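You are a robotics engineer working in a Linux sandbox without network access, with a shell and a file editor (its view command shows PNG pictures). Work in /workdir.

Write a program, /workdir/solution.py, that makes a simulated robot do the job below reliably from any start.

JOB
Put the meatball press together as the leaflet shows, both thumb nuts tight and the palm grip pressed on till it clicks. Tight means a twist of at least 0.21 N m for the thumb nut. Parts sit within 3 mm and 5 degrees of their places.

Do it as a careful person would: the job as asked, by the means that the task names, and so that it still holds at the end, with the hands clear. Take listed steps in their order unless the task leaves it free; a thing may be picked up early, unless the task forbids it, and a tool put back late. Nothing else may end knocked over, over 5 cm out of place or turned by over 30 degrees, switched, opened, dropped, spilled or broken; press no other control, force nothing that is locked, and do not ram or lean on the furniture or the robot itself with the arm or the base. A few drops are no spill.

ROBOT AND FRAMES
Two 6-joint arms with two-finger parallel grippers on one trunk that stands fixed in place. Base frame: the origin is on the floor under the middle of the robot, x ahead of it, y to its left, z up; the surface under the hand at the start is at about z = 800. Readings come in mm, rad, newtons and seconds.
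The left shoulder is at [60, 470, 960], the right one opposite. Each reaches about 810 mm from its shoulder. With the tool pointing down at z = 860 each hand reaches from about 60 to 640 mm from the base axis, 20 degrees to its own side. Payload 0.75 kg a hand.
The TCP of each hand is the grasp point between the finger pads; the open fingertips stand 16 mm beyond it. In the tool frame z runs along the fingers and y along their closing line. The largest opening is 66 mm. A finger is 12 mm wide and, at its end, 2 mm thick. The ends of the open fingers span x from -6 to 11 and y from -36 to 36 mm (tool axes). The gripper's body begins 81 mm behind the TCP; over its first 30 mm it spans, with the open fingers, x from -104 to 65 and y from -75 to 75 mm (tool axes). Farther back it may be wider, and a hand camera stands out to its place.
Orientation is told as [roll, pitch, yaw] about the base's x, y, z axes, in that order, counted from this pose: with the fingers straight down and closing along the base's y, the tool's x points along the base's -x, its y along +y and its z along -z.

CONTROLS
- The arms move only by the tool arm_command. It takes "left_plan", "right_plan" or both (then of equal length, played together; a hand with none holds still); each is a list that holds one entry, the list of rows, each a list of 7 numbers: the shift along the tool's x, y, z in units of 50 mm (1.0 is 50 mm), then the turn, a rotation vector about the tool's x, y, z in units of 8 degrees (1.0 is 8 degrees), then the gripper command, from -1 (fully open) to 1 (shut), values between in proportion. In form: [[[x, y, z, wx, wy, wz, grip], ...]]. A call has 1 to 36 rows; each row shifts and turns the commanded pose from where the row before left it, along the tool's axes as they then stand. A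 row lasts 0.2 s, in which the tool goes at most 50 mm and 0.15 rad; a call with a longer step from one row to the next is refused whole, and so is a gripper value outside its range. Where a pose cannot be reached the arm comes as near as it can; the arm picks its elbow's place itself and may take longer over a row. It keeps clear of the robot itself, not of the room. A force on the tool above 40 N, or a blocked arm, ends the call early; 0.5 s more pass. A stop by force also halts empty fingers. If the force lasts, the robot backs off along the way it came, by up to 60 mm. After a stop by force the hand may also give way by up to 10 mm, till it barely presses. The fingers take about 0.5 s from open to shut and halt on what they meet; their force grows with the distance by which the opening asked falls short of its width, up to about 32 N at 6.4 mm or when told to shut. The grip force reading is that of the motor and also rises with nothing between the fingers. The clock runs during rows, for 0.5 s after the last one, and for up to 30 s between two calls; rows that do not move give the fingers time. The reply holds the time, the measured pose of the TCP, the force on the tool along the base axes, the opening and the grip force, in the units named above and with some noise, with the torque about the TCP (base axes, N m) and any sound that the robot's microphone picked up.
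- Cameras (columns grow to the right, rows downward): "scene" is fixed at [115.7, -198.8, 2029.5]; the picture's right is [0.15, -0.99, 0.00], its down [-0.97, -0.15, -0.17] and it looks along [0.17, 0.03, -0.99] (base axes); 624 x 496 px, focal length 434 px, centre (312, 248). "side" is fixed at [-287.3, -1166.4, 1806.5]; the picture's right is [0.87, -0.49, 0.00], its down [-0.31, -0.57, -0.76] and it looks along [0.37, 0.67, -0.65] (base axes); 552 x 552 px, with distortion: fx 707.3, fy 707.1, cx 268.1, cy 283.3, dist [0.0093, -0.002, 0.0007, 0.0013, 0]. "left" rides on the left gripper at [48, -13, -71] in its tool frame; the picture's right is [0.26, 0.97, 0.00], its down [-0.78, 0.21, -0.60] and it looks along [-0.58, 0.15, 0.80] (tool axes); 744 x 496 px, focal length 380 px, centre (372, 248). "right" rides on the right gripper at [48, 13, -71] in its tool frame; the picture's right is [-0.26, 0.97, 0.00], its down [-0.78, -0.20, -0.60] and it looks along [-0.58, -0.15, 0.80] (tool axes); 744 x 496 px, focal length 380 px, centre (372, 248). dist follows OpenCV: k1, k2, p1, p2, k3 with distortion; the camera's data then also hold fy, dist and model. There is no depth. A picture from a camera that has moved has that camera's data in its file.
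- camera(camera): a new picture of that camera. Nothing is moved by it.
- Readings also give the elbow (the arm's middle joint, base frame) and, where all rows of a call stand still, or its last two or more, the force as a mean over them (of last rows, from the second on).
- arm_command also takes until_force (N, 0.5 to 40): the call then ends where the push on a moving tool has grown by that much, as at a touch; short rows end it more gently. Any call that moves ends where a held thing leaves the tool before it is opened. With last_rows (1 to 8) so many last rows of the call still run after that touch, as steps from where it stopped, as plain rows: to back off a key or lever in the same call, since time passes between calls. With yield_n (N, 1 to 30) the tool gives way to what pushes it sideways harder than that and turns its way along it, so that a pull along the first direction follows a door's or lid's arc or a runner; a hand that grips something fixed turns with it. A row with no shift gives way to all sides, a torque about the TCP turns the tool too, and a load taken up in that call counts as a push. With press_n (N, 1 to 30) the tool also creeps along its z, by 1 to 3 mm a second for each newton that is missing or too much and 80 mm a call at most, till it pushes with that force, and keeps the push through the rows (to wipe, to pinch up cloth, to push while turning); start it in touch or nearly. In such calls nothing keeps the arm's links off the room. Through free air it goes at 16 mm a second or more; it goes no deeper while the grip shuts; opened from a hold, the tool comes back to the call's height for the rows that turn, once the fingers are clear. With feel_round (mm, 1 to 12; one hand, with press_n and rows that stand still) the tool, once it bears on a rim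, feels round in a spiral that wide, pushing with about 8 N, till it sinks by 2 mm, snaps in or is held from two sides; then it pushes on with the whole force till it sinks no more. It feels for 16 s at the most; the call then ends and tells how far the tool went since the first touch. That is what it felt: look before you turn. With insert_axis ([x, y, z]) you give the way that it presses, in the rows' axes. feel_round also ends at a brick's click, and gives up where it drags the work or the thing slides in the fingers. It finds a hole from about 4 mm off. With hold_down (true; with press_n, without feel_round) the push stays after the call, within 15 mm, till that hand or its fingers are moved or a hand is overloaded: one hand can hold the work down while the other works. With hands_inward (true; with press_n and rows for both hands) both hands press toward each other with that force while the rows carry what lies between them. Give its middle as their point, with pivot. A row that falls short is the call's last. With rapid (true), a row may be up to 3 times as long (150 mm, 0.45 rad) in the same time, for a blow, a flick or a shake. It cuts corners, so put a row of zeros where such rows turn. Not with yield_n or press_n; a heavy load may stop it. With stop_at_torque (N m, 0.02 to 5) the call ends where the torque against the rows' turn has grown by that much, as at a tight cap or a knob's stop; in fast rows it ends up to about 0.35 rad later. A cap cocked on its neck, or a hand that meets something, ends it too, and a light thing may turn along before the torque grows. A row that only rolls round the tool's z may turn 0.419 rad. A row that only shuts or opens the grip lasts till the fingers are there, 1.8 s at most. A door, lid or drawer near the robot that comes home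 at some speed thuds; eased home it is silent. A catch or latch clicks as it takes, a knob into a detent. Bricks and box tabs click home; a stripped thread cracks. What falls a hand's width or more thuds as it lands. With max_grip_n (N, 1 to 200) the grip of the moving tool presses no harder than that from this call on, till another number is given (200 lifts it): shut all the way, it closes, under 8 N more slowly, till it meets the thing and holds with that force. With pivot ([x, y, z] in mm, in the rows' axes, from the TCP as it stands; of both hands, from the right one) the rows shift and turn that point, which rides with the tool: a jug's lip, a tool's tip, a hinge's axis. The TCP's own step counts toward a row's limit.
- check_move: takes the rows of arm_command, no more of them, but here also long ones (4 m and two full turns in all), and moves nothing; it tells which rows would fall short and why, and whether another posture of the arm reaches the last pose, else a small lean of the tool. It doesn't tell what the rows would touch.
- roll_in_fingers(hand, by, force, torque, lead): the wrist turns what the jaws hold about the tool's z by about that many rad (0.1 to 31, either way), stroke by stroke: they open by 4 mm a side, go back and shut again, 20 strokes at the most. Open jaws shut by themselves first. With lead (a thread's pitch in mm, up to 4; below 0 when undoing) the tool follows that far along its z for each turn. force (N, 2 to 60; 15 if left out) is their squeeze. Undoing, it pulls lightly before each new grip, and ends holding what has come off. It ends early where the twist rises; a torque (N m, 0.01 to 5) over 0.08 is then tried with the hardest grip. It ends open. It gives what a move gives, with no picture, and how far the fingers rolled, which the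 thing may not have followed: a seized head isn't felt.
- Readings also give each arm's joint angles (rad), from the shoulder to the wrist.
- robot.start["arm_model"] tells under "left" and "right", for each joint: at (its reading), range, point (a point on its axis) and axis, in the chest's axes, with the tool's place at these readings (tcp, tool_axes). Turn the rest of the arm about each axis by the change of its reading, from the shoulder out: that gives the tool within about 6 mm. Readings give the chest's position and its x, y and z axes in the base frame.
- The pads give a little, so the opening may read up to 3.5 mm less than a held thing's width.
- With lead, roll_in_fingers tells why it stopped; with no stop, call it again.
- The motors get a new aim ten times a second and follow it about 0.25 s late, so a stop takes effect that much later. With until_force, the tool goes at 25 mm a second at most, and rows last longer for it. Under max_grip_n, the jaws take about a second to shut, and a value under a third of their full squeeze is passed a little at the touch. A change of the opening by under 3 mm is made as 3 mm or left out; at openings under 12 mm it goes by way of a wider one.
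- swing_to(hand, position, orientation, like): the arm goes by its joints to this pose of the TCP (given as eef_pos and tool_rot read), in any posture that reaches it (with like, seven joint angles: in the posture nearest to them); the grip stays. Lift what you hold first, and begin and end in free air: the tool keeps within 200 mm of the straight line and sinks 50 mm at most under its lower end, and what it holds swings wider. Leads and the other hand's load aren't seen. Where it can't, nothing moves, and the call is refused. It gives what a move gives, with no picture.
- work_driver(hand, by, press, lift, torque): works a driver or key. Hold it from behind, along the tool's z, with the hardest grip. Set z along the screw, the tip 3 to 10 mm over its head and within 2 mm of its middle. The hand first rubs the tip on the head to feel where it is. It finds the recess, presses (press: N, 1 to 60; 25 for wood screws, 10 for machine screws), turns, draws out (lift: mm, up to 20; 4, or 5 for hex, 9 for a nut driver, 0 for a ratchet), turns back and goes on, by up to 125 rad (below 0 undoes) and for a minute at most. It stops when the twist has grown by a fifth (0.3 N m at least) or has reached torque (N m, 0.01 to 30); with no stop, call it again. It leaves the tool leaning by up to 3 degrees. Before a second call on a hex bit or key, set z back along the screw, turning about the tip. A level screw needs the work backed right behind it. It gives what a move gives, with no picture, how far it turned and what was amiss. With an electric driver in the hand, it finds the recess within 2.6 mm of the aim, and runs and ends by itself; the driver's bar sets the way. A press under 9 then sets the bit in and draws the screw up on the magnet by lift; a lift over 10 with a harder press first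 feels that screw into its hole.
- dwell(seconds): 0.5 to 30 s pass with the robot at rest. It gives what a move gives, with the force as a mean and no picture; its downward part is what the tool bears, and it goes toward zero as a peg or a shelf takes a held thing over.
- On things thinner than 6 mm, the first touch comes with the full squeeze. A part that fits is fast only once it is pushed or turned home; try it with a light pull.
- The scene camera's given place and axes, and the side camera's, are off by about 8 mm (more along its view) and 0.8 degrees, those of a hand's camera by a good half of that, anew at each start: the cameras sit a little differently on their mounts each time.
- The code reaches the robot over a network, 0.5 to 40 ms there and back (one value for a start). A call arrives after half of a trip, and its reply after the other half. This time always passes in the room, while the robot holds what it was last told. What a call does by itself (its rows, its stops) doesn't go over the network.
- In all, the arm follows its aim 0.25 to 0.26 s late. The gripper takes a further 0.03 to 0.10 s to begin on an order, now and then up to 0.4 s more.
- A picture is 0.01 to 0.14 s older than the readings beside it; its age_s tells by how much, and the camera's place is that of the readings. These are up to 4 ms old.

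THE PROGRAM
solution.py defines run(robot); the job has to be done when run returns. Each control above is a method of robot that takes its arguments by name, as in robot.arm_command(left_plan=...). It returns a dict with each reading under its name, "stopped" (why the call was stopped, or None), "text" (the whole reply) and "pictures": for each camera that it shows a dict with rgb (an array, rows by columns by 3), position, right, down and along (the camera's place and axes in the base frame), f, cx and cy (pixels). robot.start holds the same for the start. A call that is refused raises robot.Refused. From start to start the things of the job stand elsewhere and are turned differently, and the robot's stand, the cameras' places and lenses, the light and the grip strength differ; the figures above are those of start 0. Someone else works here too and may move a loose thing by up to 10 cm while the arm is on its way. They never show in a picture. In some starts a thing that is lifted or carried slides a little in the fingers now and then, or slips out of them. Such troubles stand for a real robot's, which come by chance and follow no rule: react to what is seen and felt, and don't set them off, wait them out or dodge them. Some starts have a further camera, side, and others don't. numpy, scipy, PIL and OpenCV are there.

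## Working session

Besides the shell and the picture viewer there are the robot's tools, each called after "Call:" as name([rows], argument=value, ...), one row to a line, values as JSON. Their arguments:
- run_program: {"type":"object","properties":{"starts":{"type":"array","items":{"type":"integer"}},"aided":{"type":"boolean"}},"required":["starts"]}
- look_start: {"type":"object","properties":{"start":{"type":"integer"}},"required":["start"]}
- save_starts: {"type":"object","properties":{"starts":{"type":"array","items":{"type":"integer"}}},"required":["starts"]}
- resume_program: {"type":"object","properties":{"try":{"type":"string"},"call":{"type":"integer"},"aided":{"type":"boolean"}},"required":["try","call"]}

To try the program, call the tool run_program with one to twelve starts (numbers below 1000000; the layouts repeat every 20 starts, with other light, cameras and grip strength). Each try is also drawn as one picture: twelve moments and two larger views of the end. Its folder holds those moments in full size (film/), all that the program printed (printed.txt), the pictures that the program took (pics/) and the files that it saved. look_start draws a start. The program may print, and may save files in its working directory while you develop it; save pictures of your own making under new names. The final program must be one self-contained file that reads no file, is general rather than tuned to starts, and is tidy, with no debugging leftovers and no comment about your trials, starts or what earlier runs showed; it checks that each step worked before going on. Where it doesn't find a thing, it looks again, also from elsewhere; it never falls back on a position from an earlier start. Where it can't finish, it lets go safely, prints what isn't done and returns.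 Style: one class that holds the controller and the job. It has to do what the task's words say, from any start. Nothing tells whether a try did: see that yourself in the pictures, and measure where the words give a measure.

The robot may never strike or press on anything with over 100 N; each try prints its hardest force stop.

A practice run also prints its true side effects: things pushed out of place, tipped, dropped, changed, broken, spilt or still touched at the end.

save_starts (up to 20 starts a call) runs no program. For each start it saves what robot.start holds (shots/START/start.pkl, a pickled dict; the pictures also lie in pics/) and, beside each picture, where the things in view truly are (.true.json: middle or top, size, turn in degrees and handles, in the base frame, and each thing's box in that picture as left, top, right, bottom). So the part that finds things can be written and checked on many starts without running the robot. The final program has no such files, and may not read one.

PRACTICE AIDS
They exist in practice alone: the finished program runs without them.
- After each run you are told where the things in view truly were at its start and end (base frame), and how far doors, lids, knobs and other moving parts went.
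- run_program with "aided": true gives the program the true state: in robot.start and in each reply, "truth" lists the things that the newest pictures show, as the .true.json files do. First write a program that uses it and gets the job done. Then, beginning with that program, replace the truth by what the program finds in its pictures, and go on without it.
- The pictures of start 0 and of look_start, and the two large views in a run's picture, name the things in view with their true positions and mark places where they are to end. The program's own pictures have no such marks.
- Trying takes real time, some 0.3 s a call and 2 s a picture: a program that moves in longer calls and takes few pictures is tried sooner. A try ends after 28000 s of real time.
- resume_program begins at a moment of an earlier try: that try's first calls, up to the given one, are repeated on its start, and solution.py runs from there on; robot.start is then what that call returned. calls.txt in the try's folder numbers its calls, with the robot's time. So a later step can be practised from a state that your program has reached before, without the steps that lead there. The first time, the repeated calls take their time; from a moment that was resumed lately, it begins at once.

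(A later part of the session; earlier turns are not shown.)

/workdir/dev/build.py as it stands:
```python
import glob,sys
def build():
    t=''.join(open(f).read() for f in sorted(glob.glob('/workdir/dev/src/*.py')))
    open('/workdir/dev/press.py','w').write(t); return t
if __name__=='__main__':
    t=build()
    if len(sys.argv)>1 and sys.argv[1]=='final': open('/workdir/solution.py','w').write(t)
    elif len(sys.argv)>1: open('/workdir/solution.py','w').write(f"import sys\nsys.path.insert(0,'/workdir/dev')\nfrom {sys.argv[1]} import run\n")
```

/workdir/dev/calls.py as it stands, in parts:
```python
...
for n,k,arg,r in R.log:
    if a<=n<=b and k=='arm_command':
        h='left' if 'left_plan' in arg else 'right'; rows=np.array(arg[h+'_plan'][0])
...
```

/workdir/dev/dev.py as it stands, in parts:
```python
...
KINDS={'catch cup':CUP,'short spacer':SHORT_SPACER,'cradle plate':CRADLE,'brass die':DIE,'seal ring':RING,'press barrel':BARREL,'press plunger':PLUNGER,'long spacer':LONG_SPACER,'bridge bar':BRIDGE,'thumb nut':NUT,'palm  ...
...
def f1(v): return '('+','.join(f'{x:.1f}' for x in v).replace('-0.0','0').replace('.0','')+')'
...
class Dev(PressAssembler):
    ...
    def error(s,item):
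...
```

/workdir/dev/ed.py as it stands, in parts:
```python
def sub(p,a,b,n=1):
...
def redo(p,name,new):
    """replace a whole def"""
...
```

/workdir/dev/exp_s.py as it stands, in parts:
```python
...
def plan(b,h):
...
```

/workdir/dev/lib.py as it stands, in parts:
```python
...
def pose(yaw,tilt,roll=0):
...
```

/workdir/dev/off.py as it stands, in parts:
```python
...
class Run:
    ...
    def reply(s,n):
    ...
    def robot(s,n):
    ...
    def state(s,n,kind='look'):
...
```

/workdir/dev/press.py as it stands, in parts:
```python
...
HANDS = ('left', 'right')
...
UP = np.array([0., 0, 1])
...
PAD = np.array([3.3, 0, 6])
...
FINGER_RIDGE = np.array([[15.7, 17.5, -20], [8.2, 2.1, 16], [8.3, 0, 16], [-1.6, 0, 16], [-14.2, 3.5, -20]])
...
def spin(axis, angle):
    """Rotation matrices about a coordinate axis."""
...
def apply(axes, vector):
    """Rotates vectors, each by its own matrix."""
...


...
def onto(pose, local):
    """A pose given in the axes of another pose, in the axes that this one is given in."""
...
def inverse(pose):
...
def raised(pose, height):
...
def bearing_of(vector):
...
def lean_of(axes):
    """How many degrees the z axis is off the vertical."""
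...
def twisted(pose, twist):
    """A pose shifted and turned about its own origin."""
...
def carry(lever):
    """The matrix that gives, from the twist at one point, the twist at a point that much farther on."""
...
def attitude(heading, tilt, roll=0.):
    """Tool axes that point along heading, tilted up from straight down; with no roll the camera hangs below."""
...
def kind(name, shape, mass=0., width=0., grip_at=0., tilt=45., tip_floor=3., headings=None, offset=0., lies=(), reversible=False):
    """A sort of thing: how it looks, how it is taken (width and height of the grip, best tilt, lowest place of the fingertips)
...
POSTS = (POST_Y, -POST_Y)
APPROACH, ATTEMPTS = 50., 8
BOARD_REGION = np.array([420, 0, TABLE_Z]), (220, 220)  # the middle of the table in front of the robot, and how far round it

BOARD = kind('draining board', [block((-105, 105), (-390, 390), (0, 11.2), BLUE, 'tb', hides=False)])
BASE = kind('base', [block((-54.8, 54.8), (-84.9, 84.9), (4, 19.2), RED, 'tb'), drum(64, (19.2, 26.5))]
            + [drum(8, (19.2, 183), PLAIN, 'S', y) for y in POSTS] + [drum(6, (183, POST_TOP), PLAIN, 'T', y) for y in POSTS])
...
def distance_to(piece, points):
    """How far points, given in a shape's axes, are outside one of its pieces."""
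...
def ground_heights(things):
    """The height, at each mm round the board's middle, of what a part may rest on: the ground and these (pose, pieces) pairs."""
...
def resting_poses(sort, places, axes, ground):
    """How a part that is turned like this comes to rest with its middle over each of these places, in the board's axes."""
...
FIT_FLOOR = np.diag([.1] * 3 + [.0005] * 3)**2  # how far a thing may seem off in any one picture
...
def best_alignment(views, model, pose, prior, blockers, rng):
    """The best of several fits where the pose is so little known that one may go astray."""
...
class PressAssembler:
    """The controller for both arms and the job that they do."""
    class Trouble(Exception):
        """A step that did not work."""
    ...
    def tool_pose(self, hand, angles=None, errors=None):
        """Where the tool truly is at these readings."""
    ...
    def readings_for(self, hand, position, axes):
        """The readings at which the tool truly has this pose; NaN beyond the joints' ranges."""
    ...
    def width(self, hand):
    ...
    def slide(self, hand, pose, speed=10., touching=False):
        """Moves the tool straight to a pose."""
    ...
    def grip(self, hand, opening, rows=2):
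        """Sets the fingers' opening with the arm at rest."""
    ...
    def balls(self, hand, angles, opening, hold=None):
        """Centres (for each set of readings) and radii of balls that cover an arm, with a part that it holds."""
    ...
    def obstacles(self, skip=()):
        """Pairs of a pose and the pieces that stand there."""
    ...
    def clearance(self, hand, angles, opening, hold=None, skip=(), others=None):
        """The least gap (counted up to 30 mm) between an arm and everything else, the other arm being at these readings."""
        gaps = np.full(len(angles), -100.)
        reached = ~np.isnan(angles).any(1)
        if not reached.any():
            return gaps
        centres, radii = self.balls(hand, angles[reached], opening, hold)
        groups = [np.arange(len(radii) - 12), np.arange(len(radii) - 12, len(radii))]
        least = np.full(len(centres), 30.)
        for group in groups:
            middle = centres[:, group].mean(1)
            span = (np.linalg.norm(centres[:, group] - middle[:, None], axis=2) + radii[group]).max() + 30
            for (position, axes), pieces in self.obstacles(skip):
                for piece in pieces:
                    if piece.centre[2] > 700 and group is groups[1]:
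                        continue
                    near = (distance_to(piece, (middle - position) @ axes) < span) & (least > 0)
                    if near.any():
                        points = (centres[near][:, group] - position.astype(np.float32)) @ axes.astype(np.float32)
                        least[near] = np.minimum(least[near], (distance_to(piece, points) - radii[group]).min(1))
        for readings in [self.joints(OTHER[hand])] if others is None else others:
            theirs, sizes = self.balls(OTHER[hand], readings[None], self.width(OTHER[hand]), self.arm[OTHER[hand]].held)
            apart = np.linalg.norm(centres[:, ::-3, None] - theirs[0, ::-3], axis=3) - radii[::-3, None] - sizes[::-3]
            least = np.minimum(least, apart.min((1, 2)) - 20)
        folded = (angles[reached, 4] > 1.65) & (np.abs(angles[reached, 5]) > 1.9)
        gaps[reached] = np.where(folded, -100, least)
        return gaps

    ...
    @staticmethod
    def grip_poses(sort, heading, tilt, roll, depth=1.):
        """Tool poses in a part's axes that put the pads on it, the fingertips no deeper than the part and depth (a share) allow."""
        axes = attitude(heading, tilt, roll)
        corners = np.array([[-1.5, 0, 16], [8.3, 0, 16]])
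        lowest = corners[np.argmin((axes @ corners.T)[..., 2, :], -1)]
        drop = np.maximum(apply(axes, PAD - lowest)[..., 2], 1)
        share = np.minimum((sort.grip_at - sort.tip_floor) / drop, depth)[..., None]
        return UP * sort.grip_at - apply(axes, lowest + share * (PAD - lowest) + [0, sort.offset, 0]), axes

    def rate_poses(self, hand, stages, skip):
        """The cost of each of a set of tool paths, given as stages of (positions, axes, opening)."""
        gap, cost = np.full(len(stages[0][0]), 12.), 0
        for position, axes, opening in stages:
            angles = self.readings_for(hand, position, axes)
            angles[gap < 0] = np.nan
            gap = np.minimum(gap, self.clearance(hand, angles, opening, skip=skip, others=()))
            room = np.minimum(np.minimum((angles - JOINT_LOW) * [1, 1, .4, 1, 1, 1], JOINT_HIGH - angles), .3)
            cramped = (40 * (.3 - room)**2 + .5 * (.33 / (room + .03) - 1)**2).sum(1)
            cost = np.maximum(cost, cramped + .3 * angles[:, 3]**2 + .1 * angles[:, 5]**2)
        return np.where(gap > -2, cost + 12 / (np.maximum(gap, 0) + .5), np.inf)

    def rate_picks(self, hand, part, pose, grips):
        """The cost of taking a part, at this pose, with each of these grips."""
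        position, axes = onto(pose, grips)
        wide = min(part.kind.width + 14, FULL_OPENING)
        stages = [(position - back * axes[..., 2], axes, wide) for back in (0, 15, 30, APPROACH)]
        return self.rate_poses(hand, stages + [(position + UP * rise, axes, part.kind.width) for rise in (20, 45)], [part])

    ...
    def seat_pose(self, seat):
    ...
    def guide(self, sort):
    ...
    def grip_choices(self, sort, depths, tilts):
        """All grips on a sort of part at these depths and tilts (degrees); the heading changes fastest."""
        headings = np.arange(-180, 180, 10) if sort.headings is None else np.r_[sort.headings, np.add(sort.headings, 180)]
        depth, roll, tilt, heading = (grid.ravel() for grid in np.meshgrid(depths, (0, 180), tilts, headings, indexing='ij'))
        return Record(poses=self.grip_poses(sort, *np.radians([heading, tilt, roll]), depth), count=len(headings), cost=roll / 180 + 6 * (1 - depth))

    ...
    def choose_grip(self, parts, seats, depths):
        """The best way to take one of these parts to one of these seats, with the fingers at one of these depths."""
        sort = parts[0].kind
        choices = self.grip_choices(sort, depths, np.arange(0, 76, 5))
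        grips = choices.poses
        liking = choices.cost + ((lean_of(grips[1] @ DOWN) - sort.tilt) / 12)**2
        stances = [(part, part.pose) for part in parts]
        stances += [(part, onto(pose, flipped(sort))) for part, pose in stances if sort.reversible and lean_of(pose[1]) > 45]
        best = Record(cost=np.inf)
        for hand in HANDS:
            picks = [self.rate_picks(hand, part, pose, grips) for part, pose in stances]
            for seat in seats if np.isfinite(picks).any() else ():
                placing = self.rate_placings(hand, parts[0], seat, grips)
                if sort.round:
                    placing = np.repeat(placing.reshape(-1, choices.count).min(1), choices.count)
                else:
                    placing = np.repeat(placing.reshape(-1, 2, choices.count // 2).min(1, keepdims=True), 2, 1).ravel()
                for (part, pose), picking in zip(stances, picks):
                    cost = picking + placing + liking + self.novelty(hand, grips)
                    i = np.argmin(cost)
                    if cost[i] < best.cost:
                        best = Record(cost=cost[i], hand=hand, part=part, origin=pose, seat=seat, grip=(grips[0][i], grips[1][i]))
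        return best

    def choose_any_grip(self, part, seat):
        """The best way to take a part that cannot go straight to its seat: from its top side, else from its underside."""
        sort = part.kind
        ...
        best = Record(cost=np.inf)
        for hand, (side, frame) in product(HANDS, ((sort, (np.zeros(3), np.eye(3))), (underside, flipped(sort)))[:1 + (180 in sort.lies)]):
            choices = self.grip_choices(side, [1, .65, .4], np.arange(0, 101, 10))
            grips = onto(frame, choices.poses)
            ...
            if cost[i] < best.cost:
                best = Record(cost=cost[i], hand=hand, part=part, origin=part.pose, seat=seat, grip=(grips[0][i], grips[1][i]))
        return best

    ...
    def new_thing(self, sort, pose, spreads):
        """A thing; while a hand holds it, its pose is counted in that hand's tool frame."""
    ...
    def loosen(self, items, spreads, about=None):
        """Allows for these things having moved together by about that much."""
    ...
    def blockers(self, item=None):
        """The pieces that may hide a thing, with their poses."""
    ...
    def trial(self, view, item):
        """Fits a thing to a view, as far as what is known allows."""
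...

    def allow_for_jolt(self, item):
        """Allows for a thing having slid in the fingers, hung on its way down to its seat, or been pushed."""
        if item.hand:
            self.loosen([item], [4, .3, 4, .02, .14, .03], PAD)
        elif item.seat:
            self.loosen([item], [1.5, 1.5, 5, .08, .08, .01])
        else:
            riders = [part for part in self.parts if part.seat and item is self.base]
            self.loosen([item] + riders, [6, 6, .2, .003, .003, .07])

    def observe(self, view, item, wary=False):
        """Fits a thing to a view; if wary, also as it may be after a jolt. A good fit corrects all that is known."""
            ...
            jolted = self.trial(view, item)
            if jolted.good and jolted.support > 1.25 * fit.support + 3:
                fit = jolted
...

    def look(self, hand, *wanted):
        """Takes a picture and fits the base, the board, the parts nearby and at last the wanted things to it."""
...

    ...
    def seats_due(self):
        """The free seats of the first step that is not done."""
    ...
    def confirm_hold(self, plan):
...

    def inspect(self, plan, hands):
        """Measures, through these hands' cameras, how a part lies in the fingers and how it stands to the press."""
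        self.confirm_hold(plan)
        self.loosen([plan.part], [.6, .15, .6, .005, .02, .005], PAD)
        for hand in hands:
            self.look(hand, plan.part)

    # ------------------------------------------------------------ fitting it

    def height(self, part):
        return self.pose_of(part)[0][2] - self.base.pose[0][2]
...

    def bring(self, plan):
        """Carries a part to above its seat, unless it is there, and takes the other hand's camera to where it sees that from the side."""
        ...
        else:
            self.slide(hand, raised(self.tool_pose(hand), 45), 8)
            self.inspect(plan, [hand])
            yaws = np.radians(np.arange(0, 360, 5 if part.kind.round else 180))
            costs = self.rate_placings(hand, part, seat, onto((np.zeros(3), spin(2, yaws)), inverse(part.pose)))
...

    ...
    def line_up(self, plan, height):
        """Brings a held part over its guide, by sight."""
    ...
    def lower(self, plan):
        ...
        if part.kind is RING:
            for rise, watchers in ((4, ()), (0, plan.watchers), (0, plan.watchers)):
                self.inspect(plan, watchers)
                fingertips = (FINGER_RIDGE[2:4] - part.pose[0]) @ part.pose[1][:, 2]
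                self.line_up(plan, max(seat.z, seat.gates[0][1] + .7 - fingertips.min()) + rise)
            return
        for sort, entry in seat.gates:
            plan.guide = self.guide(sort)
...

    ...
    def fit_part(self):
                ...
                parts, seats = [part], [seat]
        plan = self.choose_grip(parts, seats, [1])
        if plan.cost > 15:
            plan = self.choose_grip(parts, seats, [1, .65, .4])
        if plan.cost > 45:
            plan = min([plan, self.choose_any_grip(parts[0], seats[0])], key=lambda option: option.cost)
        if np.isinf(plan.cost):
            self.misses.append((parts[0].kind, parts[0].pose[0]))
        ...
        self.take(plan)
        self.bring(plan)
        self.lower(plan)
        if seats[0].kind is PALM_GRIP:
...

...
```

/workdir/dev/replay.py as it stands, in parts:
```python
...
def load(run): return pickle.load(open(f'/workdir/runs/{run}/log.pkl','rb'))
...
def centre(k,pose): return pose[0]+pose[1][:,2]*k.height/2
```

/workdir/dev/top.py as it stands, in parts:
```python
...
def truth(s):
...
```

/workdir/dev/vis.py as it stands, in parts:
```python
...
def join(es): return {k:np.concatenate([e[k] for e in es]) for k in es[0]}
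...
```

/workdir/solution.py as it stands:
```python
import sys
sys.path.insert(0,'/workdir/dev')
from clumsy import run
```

```bash
cd /workdir/dev; export OPENBLAS_NUM_THREADS=1; cat top.py | head -12; cat > /tmp/a.py <<'E'
from off import *
R=Run('031_start11'); b,e=R.state(942,'state')
part=[p for p in b.parts if p.kind is NUT and p.pose[0][0]>480][0]; print(part.pose[0],b.board.pose[0],b.base.pose[0]); part.pose=(np.r_[b.base.pose[0][:2]+[120,-52],800],np.eye(3))
ch=b.grip_choices(NUT,[1,.65,.4],np.arange(0,76,5)); g=ch.poses
pos,ax=onto(part.pose,g); z=ax[...,2]; head=np.degrees(bearing_of(ax[...,1]))-90; tilt=lean_of(ax@DOWN)
for hand in HANDS:
    pick=b.rate_picks(hand,part,part.pose,g); print(hand,np.isfinite(pick).sum())
    ang=b.readings_for(hand,pos,ax); gap=b.clearance(hand,ang,43.5,skip=[part],others=())
    for i in np.argsort(-gap)[:5]:
        c,r=b.balls(hand,ang[i:i+1],43.5); worst=min((float((distance_to(pc,(c[0,:-12]-P)@A)-r[:-12]).min()),str(pc.centre),str(pc.half)) for (P,A),pcs in b.obstacles([part]) for pc in pcs)
        print('  ',f'{head[i]:.0f} {tilt[i]:.0f} c{ch.cost[i]:.1f} gap {gap[i]:.1f} pick {pick[i]:.0f}',worst)
E
python3 - <<'E'
import sys; sys.path.insert(0,'/workdir/dev'); exec(open('/tmp/a.py').read())
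E
```

```text
import pickle,json,glob,cv2,numpy as np,sys
from sheet import sheet
def truth(s):
    T={}
    for f in glob.glob(f'/workdir/shots/{s}/pics/*.true.json'):
        d=json.load(open(f)); d=d if isinstance(d,list) else d.get('things',d)
        for t in d: T[(t['name'],tuple(t['centre']))]=t
    return list(T.values())
def proj(p,X):
    R=np.c_[p['right'],p['down'],p['along']]; y=(X-p['position'])@R
    return y[...,:2]/y[...,2:]*p['f']+[p['cx']-.5,p['cy']-.5]
if __name__=='__main__':
[527.6 -41.1 799.8] [407.6  11.1 800.2] [407.9  11.5 808.3]
left 0
   -200 35 c4.6 gap -0.0 pick inf (-37.059510246484294, '[ 0.   0.  28.5]', '[23.7 23.7 28.5]')
   -10 50 c3.6 gap -0.1 pick inf (-29.456306711936474, '[ 0.   0.  28.5]', '[23.7 23.7 28.5]')
   -10 50 c2.1 gap -0.1 pick inf (-29.390801697737306, '[ 0.   0.  28.5]', '[23.7 23.7 28.5]')
   -30 35 c3.6 gap -0.2 pick inf (-18.373803974812045, '[ 0.   0.  28.5]', '[23.7 23.7 28.5]')
   -210 35 c4.6 gap -0.2 pick inf (-35.592576799110475, '[ 0.   0.  28.5]', '[23.7 23.7 28.5]')
right 0
   20 15 c3.6 gap 1.7 pick inf (1.7152668642835742, '[103.    0.    5.8]', '[  2.  390.    5.8]')
   20 15 c0.0 gap 0.1 pick inf (0.08977190881918418, '[103.    0.    5.8]', '[  2.  390.    5.8]')
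   20 15 c2.1 gap 0.1 pick inf (0.08977190881918418, '[103.    0.    5.8]', '[  2.  390.    5.8]')
   30 30 c3.6 gap -0.0 pick inf (-2.2317555851438033, '[0.  0.  3.9]', '[29.  80.   3.9]')
   -150 30 c4.6 gap -0.0 pick inf (-8.3262621506608, '[0. 0. 5.]', '[15. 80.  5.]')
```

```bash
cd /workdir/dev; export OPENBLAS_NUM_THREADS=1; cat > /tmp/a.py <<'E'
from off import *
R=Run('031_start11'); b,e=R.state(942,'state')
part=[p for p in b.parts if p.kind is NUT and p.pose[0][0]>480][0]; part.pose=(np.r_[b.base.pose[0][:2]+[120,-52],800],np.eye(3))
seat=b.steps[9][1]
def worst(hand,pos,ax,op):
    ang=b.readings_for(hand,pos,ax)
    if np.isnan(ang).any(): return 'reach'
    c,r=b.balls(hand,ang[None],op); w=min((float((distance_to(pc,(c[0]-P)@A)-r).min()),f1(pc.half)) for (P,A),pcs in b.obstacles([part]) for pc in pcs if pc.centre[2]<700)
    return f'{w[0]:.0f}{w[1]}' if w[0]<3 else f'{w[0]:.0f}'
for hand in HANDS:
  for head,roll in product((-20,0,20,160,180,200),(0,180)):
    for tilt in (0,8,15,25):
        g=b.grip_poses(NUT,*np.radians([head,tilt,roll]),1.); pos,ax=onto(part.pose,g)
        w=[worst(hand,pos-k*ax[:,2],ax,43.5) for k in (0,30,50)]+[worst(hand,pos+UP*45,ax,29.5)]
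        if w[0]!='reach' and int(w[0].split('(')[0])>-4: print(hand,head,roll,tilt,w)
E
python3 - <<'E'
import sys; sys.path.insert(0,'/workdir/dev'); exec(open('/tmp/a.py').read())
E
```

```text
right 20 0 15 ['0(2,390,5.8)', '14', '12', 'reach']
```

```bash
cd /workdir/dev; export OPENBLAS_NUM_THREADS=1; cat > /tmp/e.py <<'E'
import sys; sys.path.insert(0,'/workdir/dev')
from ed import *
sub('30',"& (least > 0)","& (least > -2)")
redo('30','grip_poses','''
    def grip_poses(sort, heading, tilt, roll, depth=1.):
        """Tool poses in a part's axes that put the pads on it. A depth below 1 takes it nearer the fingertips, and at last higher up."""
        axes = attitude(heading, tilt, roll)
        corners = np.array([[-1.5, 0, 16], [8.3, 0, 16]])
        lowest = corners[np.argmin((axes @ corners.T)[..., 2, :], -1)]
        drop = np.maximum(apply(axes, PAD - lowest)[..., 2], 1)
        share = np.minimum((sort.grip_at - sort.tip_floor) / drop, np.maximum(depth, .4))
        level = np.minimum(sort.grip_at + 10 * np.maximum(.4 - depth, 0), sort.height - 3 + share * drop)
        return UP * level[..., None] - apply(axes, lowest + share[..., None] * (PAD - lowest) + [0, sort.offset, 0]), axes
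''')
sub('30',"angles[gap < 0] = np.nan","angles[gap < -1.5] = np.nan")
sub('30',"np.where(gap > -2, cost + 12 / (np.maximum(gap, 0) + .5), np.inf)","np.where(gap > -1.5, cost + 12 / (np.maximum(gap, 0) + .5) + 10 * np.maximum(-gap, 0), np.inf)")
sub('30',"stages + [(position + UP * rise, axes, part.kind.width) for rise in (20, 45)], [part])","stages + [(position + UP * 20, axes, part.kind.width)], [part])")
sub('30',"choices = self.grip_choices(side, [1, .65, .4], np.arange(0, 101, 10))","choices = self.grip_choices(side, DEPTHS, np.arange(0, 101, 10))")
sub('30',"cost=roll / 180 + 6 * (1 - depth))","cost=roll / 180 + 10 * (1 - depth)**2 + 3 * (1 - depth))")
sub('07',"APPROACH, ATTEMPTS = 50., 8","APPROACH, ATTEMPTS = 50., 8\nDEPTHS = 1, .65, .4, .15, -.1")
sub('70',"plan = self.choose_grip(parts, seats, [1])","plan = self.choose_grip(parts, seats, DEPTHS[:1])")
sub('70',"[1, .65, .4])","DEPTHS)")
sub('50','''    def bring(self, plan):''','''    def lift(self, plan):
        """Raises a part that has just been gripped, as far as there is room, and looks how it lies in the fingers."""
        hand, rises = plan.hand, np.arange(0, 46, 9)
        position, axes = self.tool_pose(hand)
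        angles = self.readings_for(hand, position + np.outer(rises, UP), np.broadcast_to(axes, (len(rises), 3, 3)))
        gaps = self.clearance(hand, angles, self.width(hand))
        self.slide(hand, (position + UP * rises[np.cumprod(gaps > min(gaps[0], 3) - 2).sum() - 1], axes), 8)
        self.inspect(plan, [hand])

    def bring(self, plan):''')
sub('50','''            self.slide(hand, raised(self.tool_pose(hand), 45), 8)
            self.inspect(plan, [hand])
''','''            self.lift(plan)
''')
E
python3 /tmp/e.py; python3 build.py clumsy; cat > t_plan.py <<'E'
from dev import *
from top import truth
import io,contextlib
def setup(s,shift):
    r=Record(start=pickle.load(open(f'/workdir/shots/{s}/start.pkl','rb')),Refused=OSError); b=PressAssembler(r); T=truth(s); b.unseen=[]
    c=np.r_[[t for t in T if t['name']=='press base'][0]['centre'][:2],0]+shift
    b.board=b.new_thing(BOARD,(c+UP*800,np.eye(3)),[1]*6); b.base=b.new_thing(BASE,(c+UP*809,np.eye(3)),[1]*6); g=ground_heights([])
    for t in T:
        if t['name'] in KINDS:
            k=KINDS[t['name']]; m=np.array(t['centre'])+shift; yaw=0 if k.round else np.radians(t['yaw']+90)
            P,A=resting_poses(k,(m-c)[None,:2],spin(2,yaw),g); A=A[0] if t['tilt']>2 else spin(2,yaw)
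            b.parts.append(b.new_thing(k,(m-A@k.middle,A),[1]*6))
    return b
if __name__=='__main__':
  for s in eval(sys.argv[1]):
   for shift in eval(sys.argv[2]):
    b=setup(s,np.array([shift,0,0.])); out=[]; t0=time.time()
    while seats:=b.seats_due():
        parts=[p for p in b.parts if p.kind is seats[0].kind and not p.seat]; g=b.choose_grip(parts,seats,DEPTHS[:1]); tag=''
        if g.cost>15: g=b.choose_grip(parts,seats,DEPTHS)
        if g.cost>45: tag=f'(any {b.choose_any_grip(parts[0],seats[0]).cost:.0f})'
        if np.isinf(g.cost): out.append(f'{seats[0].kind.name} FAIL{tag}'); g.part=parts[0]; g.seat=seats[0]
        elif g.cost>11: z=g.grip[1][:,2]; out.append(f'{seats[0].kind.name} {g.hand[0]}{np.degrees(bearing_of(z)):.0f}/{np.degrees(np.arccos(-z[2])):.0f}{"T"*int(g.grip[1][2,0]>1e-6)} tip{(g.grip[0]+g.grip[1]@[3.3,0,16])[2]:.0f} c{g.cost:.0f}{tag}')
        g.part.pose=raised(b.seat_pose(g.seat),-g.seat.sinks); g.part.seat=g.seat; g.seat.part=g.part
    print(s,shift,' | '.join(out),f'{time.time()-t0:.0f}s',flush=True)
E
(python3 t_plan.py 'range(10)' '[0]' > /tmp/o1 2>&1 & python3 t_plan.py 'range(10,20)' '[0]' > /tmp/o2 2>&1; wait); cat /tmp/o1 /tmp/o2
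```

```text
0 0  27s
1 0  26s
2 0 cradle plate l165/45 tip15 c34 25s
3 0 short spacer l70/55 tip32 c15 | long spacer l-100/75 tip62 c16 | bridge bar l-90/55 tip7 c14 24s
4 0  30s
5 0  27s
6 0  27s
7 0  29s
8 0  31s
9 0 seal ring r-60/40 tip4 c11 | thumb nut r-60/55 tip8 c13 23s
10 0  23s
11 0 thumb nut r80/45 tip15 c23 31s
12 0  27s
13 0  23s
14 0  22s
15 0  26s
16 0 seal ring r60/35T tip4 c13 | thumb nut r-30/60 tip8 c13 19s
17 0  32s
18 0  27s
19 0 short spacer l60/55 tip32 c15 | long spacer l50/75 tip62 c16 | bridge bar l-90/55 tip7 c14 24s
```

```bash
cd /workdir/dev; export OPENBLAS_NUM_THREADS=1; cat > /tmp/a.py <<'E'
from t_plan import *
for s in (2,):
    for t in truth(s):
        if t['name'] in KINDS or 'base' in t['name']: print(t['name'],t['centre'],t['yaw'],t['tilt'],end='; ')
b=setup(2,np.zeros(3))
for st in b.steps[:2]:
    for seat in st:
        p=[p for p in b.parts if p.kind is seat.kind and not p.seat][0]; p.pose=b.seat_pose(seat); p.seat=seat; seat.part=p
part=b.guide(CRADLE); seat=b.steps[2][0]
def worst(hand,pos,ax,op):
    ang=b.readings_for(hand,pos,ax)
    if np.isnan(ang).any(): return 'reach'
    c,r=b.balls(hand,ang[None],op); w=min((float((distance_to(pc,(c[0]-P)@A)-r).min()),f1(pc.half)) for (P,A),pcs in b.obstacles([part]) for pc in pcs if pc.centre[2]<700)
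    return f'{w[0]:.0f}{w[1]}' if w[0]<3 else f'{w[0]:.0f}'
print()
for head,tilt in product((-15,0,15,165,180,195),(30,45,55)):
    g=b.grip_poses(CRADLE,*np.radians([head,tilt,0]),1.); pos,ax=onto(part.pose,g); pp,pa=onto(b.seat_pose(seat),b.grip_poses(CRADLE,*np.radians([(head+90)%180-90,tilt,0]),1.))
    print(head,tilt,[worst('left',pos-k*ax[:,2],ax,66) for k in (0,30,50)],[worst('left',pp+UP*k,pa,54) for k in (0,60,129)])
E
python3 - <<'E'
import sys; sys.path.insert(0,'/workdir/dev'); exec(open('/tmp/a.py').read())
E
```

```text
catch cup [520.0, 296.0, 827.0] -32.0 0; cradle plate [561.0, 63.0, 818.0] 79.0 14; brass die [515.0, -183.0, 822.0] 116.0 0; seal ring [498.0, -273.0, 819.0] -90.0 0; press barrel [508.0, -396.0, 838.0] 98.0 0; press plunger [398.0, -188.0, 863.0] -90.0 0; bridge bar [434.0, 167.0, 822.0] -90.0 0; short spacer [367.0, 15.0, 835.0] -104.0 0; long spacer [438.0, 330.0, 848.0] -78.0 0; short spacer [477.0, 232.0, 835.0] 159.0 0; long spacer [384.0, 138.0, 848.0] 155.0 0; thumb nut [332.0, -275.0, 810.0] 38.0 26; thumb nut [417.0, -300.0, 816.0] -4.0 0; palm grip [441.0, -384.0, 825.0] -89.0 0; press base [448.0, -38.0, 902.0] -90.0 0; 
-15 30 ['reach', 'reach', 'reach'] ['2(4,4,81.9)', '6', 'reach']
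-15 45 ['reach', 'reach', 'reach'] ['5', '7', '37']
-15 55 ['reach', 'reach', 'reach'] ['9', '9', '35']
0 30 ['reach', 'reach', 'reach'] ['8', 'reach', 'reach']
0 45 ['reach', 'reach', 'reach'] ['15', '15', 'reach']
0 55 ['reach', 'reach', 'reach'] ['19', '19', '37']
15 30 ['reach', 'reach', 'reach'] ['reach', 'reach', 'reach']
15 45 ['reach', 'reach', 'reach'] ['reach', 'reach', 'reach']
15 55 ['reach', 'reach', 'reach'] ['9', 'reach', 'reach']
165 30 ['8', '7', '2(4,4,81.9)'] ['2(4,4,81.9)', '6', 'reach']
165 45 ['0(10,10,26)', '2(4,4,81.9)', '5'] ['5', '7', '37']
165 55 ['reach', 'reach', '15'] ['9', '9', '35']
180 30 ['8', '15', '6'] ['8', 'reach', 'reach']
180 45 ['6', '-10(4,4,81.9)', '-12(4,4,81.9)'] ['15', '15', 'reach']
180 55 ['-5(10,10,26)', '-12(4,4,81.9)', '-8(10,10,26)'] ['19', '19', '37']
195 30 ['-11(3,3,2)', '1(3,3,2)', '-2(4,4,81.9)'] ['reach', 'reach', 'reach']
195 45 ['-11(4,4,81.9)', '-8(4,4,81.9)', '-11(4,4,81.9)'] ['reach', 'reach', 'reach']
195 55 ['-8(4,4,81.9)', '-10(4,4,81.9)', '-14(4,4,81.9)'] ['9', 'reach', 'reach']
```

```bash
cd /workdir/dev; export OPENBLAS_NUM_THREADS=1; cat > /tmp/e.py <<'E'
import sys; sys.path.insert(0,'/workdir/dev')
from ed import *
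sub('30',"best = Record(cost=cost[i], hand=hand, part=part, origin=pose, seat=seat, grip=(grips[0][i], grips[1][i]))",
"best = Record(cost=cost[i], hand=hand, part=part, origin=pose, seat=seat, grip=(grips[0][i], grips[1][i]),\n                                      strain=picking[i] + choices.cost[i], direct=True)")
sub('30',"origin=part.pose, seat=seat, grip=(grips[0][i], grips[1][i]))","origin=part.pose, seat=seat, grip=(grips[0][i], grips[1][i]), direct=False)")
sub('30',"        best = Record(cost=np.inf)\n        for hand in HANDS:\n            picks","        best = Record(cost=np.inf, strain=np.inf)\n        for hand in HANDS:\n            picks")
sub('70','''        if plan.cost > 45:
            plan = min([plan, self.choose_any_grip(parts[0], seats[0])], key=lambda option: option.cost)
''','''        if plan.strain > 16:
            easiest = self.choose_any_grip(getattr(plan, 'part', parts[0]), seats[0])
            plan = easiest if easiest.cost + 12 < plan.strain else plan
''')
sub('70','''        self.bring(plan)
''','''        if not plan.direct:
            raise self.Trouble(f'the {seats[0].kind.name} has to be laid down anew')
        self.bring(plan)
''')
redo('40','allow_for_jolt','''
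    def allow_for_jolt(self, item):
        """Allows for a thing having hung on its way down to its seat, or been pushed."""
        if item.seat:
            self.loosen([item], [1.5, 1.5, 5, .08, .08, .01])
        else:
            riders = [part for part in self.parts if part.seat and item is self.base]
            self.loosen([item] + riders, [6, 6, .2, .003, .003, .07])
''')
sub('40',"jolted.support > 1.25 * fit.support + 3:","jolted.support > fit.support + .14 * jolted.count + 3:")
sub('40','''    def look(self, hand, *wanted):''','''    def retrace(self, part, views):
        """Looks whether a held part has slid in the fingers, and takes its new pose if one suits the views clearly better."""
        def evidence(pose):
            part.pose = pose
            fits = [self.trial(view, part) for view in views]
            return np.sum([(fit.support - fit.surprise / 4 - .15 * fit.count, fit.count) for fit in fits], 0)

        tool, before, calm = self.tool_pose(part.hand), part.pose, self.spread.copy()
        best, count = evidence(before)
        if best > .45 * count:
            return
        best, found = best + .12 * count + 3, None
        twist = np.kron(np.eye(2), tool[1]) @ carry(before[0] - PAD) * [4, .7, 4, .02, .14, .03]
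        self.loosen([part], [.5, .3, .5, .005, .01, .005], PAD)
        for down, ahead in ((0, 0), (8, 0), (16, 0), (24, 0), (-8, 0), (0, 9), (0, -9)):
            start = raised(onto(tool, before), -down)
            start = start[0] + np.cross(UP, tool[1][:, 1]) * ahead, start[1]
            fit = best_alignment(views, partial(outline, part.kind), start, twist @ twist.T + FIT_FLOOR, self.blockers(part), self.rng)
            if fit.count:
                score = evidence(onto(inverse(tool), twisted(start, fit.twist)))[0]
                if score > best:
                    best, found = score, part.pose
        part.pose = found or before
        self.spread = calm
        if found:
            self.loosen([part], [1.5, .7, 1.5, .02, .04, .02], PAD)

    def look(self, hand, *wanted):''')
redo('50','inspect','''
    def inspect(self, plan, hands):
        """Measures, through these hands' cameras, how a part lies in the fingers and how it stands to the press."""
        self.confirm_hold(plan)
        self.loosen([plan.part], [.6, .15, .6, .005, .02, .005], PAD)
        views = [self.look(hand) for hand in hands]
        self.retrace(plan.part, views)
        for view in views:
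            plan.part.fit = self.observe(view, plan.part)
''')
sub('50','''            for rise, watchers in ((4, ()), (0, plan.watchers), (0, plan.watchers)):
                self.inspect(plan, watchers)
                fingertips = (FINGER_RIDGE[2:4] - part.pose[0]) @ part.pose[1][:, 2]
                self.line_up(plan, max(seat.z, seat.gates[0][1] + .7 - fingertips.min()) + rise)
            return
''','''            for count, rise in enumerate((4, 0, 0)):
                if count:
                    self.inspect(plan, plan.watchers)
                fingertips = (FINGER_RIDGE[2:4] - part.pose[0]) @ part.pose[1][:, 2]
                self.line_up(plan, max(seat.z, seat.gates[0][1] + .7 - fingertips.min()) + rise)
            return
''')
E
python3 /tmp/e.py; python3 build.py clumsy; cat > t_slide.py <<'E'
"""replays inspects of old runs (one look per hand, wanted = held part), optionally with a made-up slide"""
from off import *
import io,contextlib
def inspects(R):
    out=[]; prev=None
    for n in R.looks:
        b,e=R.state(n)
        if e.wanted and e.wanted[0].hand:
            if prev and n-prev[0]<=2 and prev[1]!=e.hand and len(out[-1])==1 and not any(x[1]=='arm_command' and prev[0]<x[0]<n for x in R.log): out[-1].append(n)
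            else: out.append([n])
            prev=(n,e.hand)
    return out
def replay(R,ns,shift):
    b,e=R.state(ns[0]); part=e.wanted[0]; b.tried=[]
    for a in b.arm.values(): a.free=False
    hands=[R.cam[n][0][2]['camera'] for n in ns]; seq=iter(ns); b.rest=lambda:None; b.robot.camera=lambda camera:R.reply(next(seq)); b.robot.truth=R.robot(ns[-1]).truth
    tool=b.tool_pose(part.hand); part.pose=(part.pose[0]+np.array([0,0,shift])@tool[1],part.pose[1]); t0=time.time()
    with contextlib.redirect_stdout(io.StringIO()):
        views=[b.look(h) for h in hands]; before=part.pose; b.retrace(part,views); moved=np.linalg.norm(onto(before,(part.kind.middle,np.eye(3)))[0]-onto(part.pose,(part.kind.middle,np.eye(3)))[0])
        for v in views: b.observe(v,part)
    s=b.error(part); err=np.linalg.norm(eval(s.split(' e')[1].split(' ')[0])) if s else -1
    return part.kind.name,moved,err,time.time()-t0
if __name__=='__main__':
    shift=float(sys.argv[1]); stride=int(sys.argv[2])
    for spec in sys.argv[3:]:
        run,_,ns=spec.partition(':'); R=Run(run); L=eval(ns) if ns else inspects(R)[::stride]; res=[(ns,*replay(R,ns,shift)) for ns in L]
        print(run,len(res),f'{np.mean([r[4] for r in res]):.1f}s',*[f'{r[0]}{r[1][:9]} m{r[2]:.0f} e{r[3]:.0f};' for r in res if spec!=run or r[3]>3.5 or (shift==0 and r[2]>0)],flush=True)
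E
python3 t_slide.py 0 1 '031_start12:[[145],[150,152],[159,161]]' '031_start11:[[88],[94,96],[104,106]]'; (python3 t_slide.py 0 1 030_start3 > /tmp/o1 2>&1 & python3 t_slide.py 0 1 030_start5 > /tmp/o2 2>&1; wait); cat /tmp/o1 /tmp/o2
```

```text
031_start12 3 1.7s [145]short spa m22 e4; [150, 152]short spa m20 e1; [159, 161]short spa m19 e1;
031_start11 3 3.0s [88]catch cup m0 e10; [94, 96]catch cup m15 e2; [104, 106]catch cup m14 e1;
030_start3 73 1.7s [205, 206]cradle pl m13 e9;
030_start5 64 1.5s [972, 973]palm grip m9 e0;
```

```bash
cd /workdir/dev; wc -l src/*.py; cat ed.py; cat build.py
```

```text
    44 src/00_head.py
   124 src/05_geom.py
   232 src/07_shapes.py
   223 src/08_pictures.py
    22 src/10_class.py
   146 src/20_motion.py
   221 src/30_plan.py
    36 src/35_views.py
   284 src/40_belief.py
    80 src/45_search.py
   237 src/50_handling.py
    76 src/60_nuts.py
    87 src/70_job.py
     3 src/99_tail.py
  1815 total
def sub(p,a,b,n=1):
    p='/workdir/dev/src/'+[f for f in __import__('os').listdir('/workdir/dev/src') if f.startswith(p)][0] if p[0].isdigit() else p
    t=open(p).read(); assert a in t,(p,a); open(p,'w').write(t.replace(a,b) if n==0 else t.replace(a,b,n))
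def redo(p,name,new):
    """replace a whole def"""
    import re,os
    p='/workdir/dev/src/'+[f for f in os.listdir('/workdir/dev/src') if f.startswith(p)][0]
    L=open(p).read().split('\n'); i=[k for k,l in enumerate(L) if l.lstrip().startswith(f'def {name}(')][0]; ind=len(L[i])-len(L[i].lstrip()); j=i+1
    while j<len(L) and (not L[j].strip() or len(L[j])-len(L[j].lstrip())>ind): j+=1
    while not L[j-1].strip(): j-=1
    open(p,'w').write('\n'.join(L[:i]+(new.strip('\n').split('\n') if new else [])+L[j+(not new):]))
import glob,sys
def build():
    t=''.join(open(f).read() for f in sorted(glob.glob('/workdir/dev/src/*.py')))
    open('/workdir/dev/press.py','w').write(t); return t
if __name__=='__main__':
    t=build()
    if len(sys.argv)>1 and sys.argv[1]=='final': open('/workdir/solution.py','w').write(t)
    elif len(sys.argv)>1: open('/workdir/solution.py','w').write(f"import sys\nsys.path.insert(0,'/workdir/dev')\nfrom {sys.argv[1]} import run\n")
```

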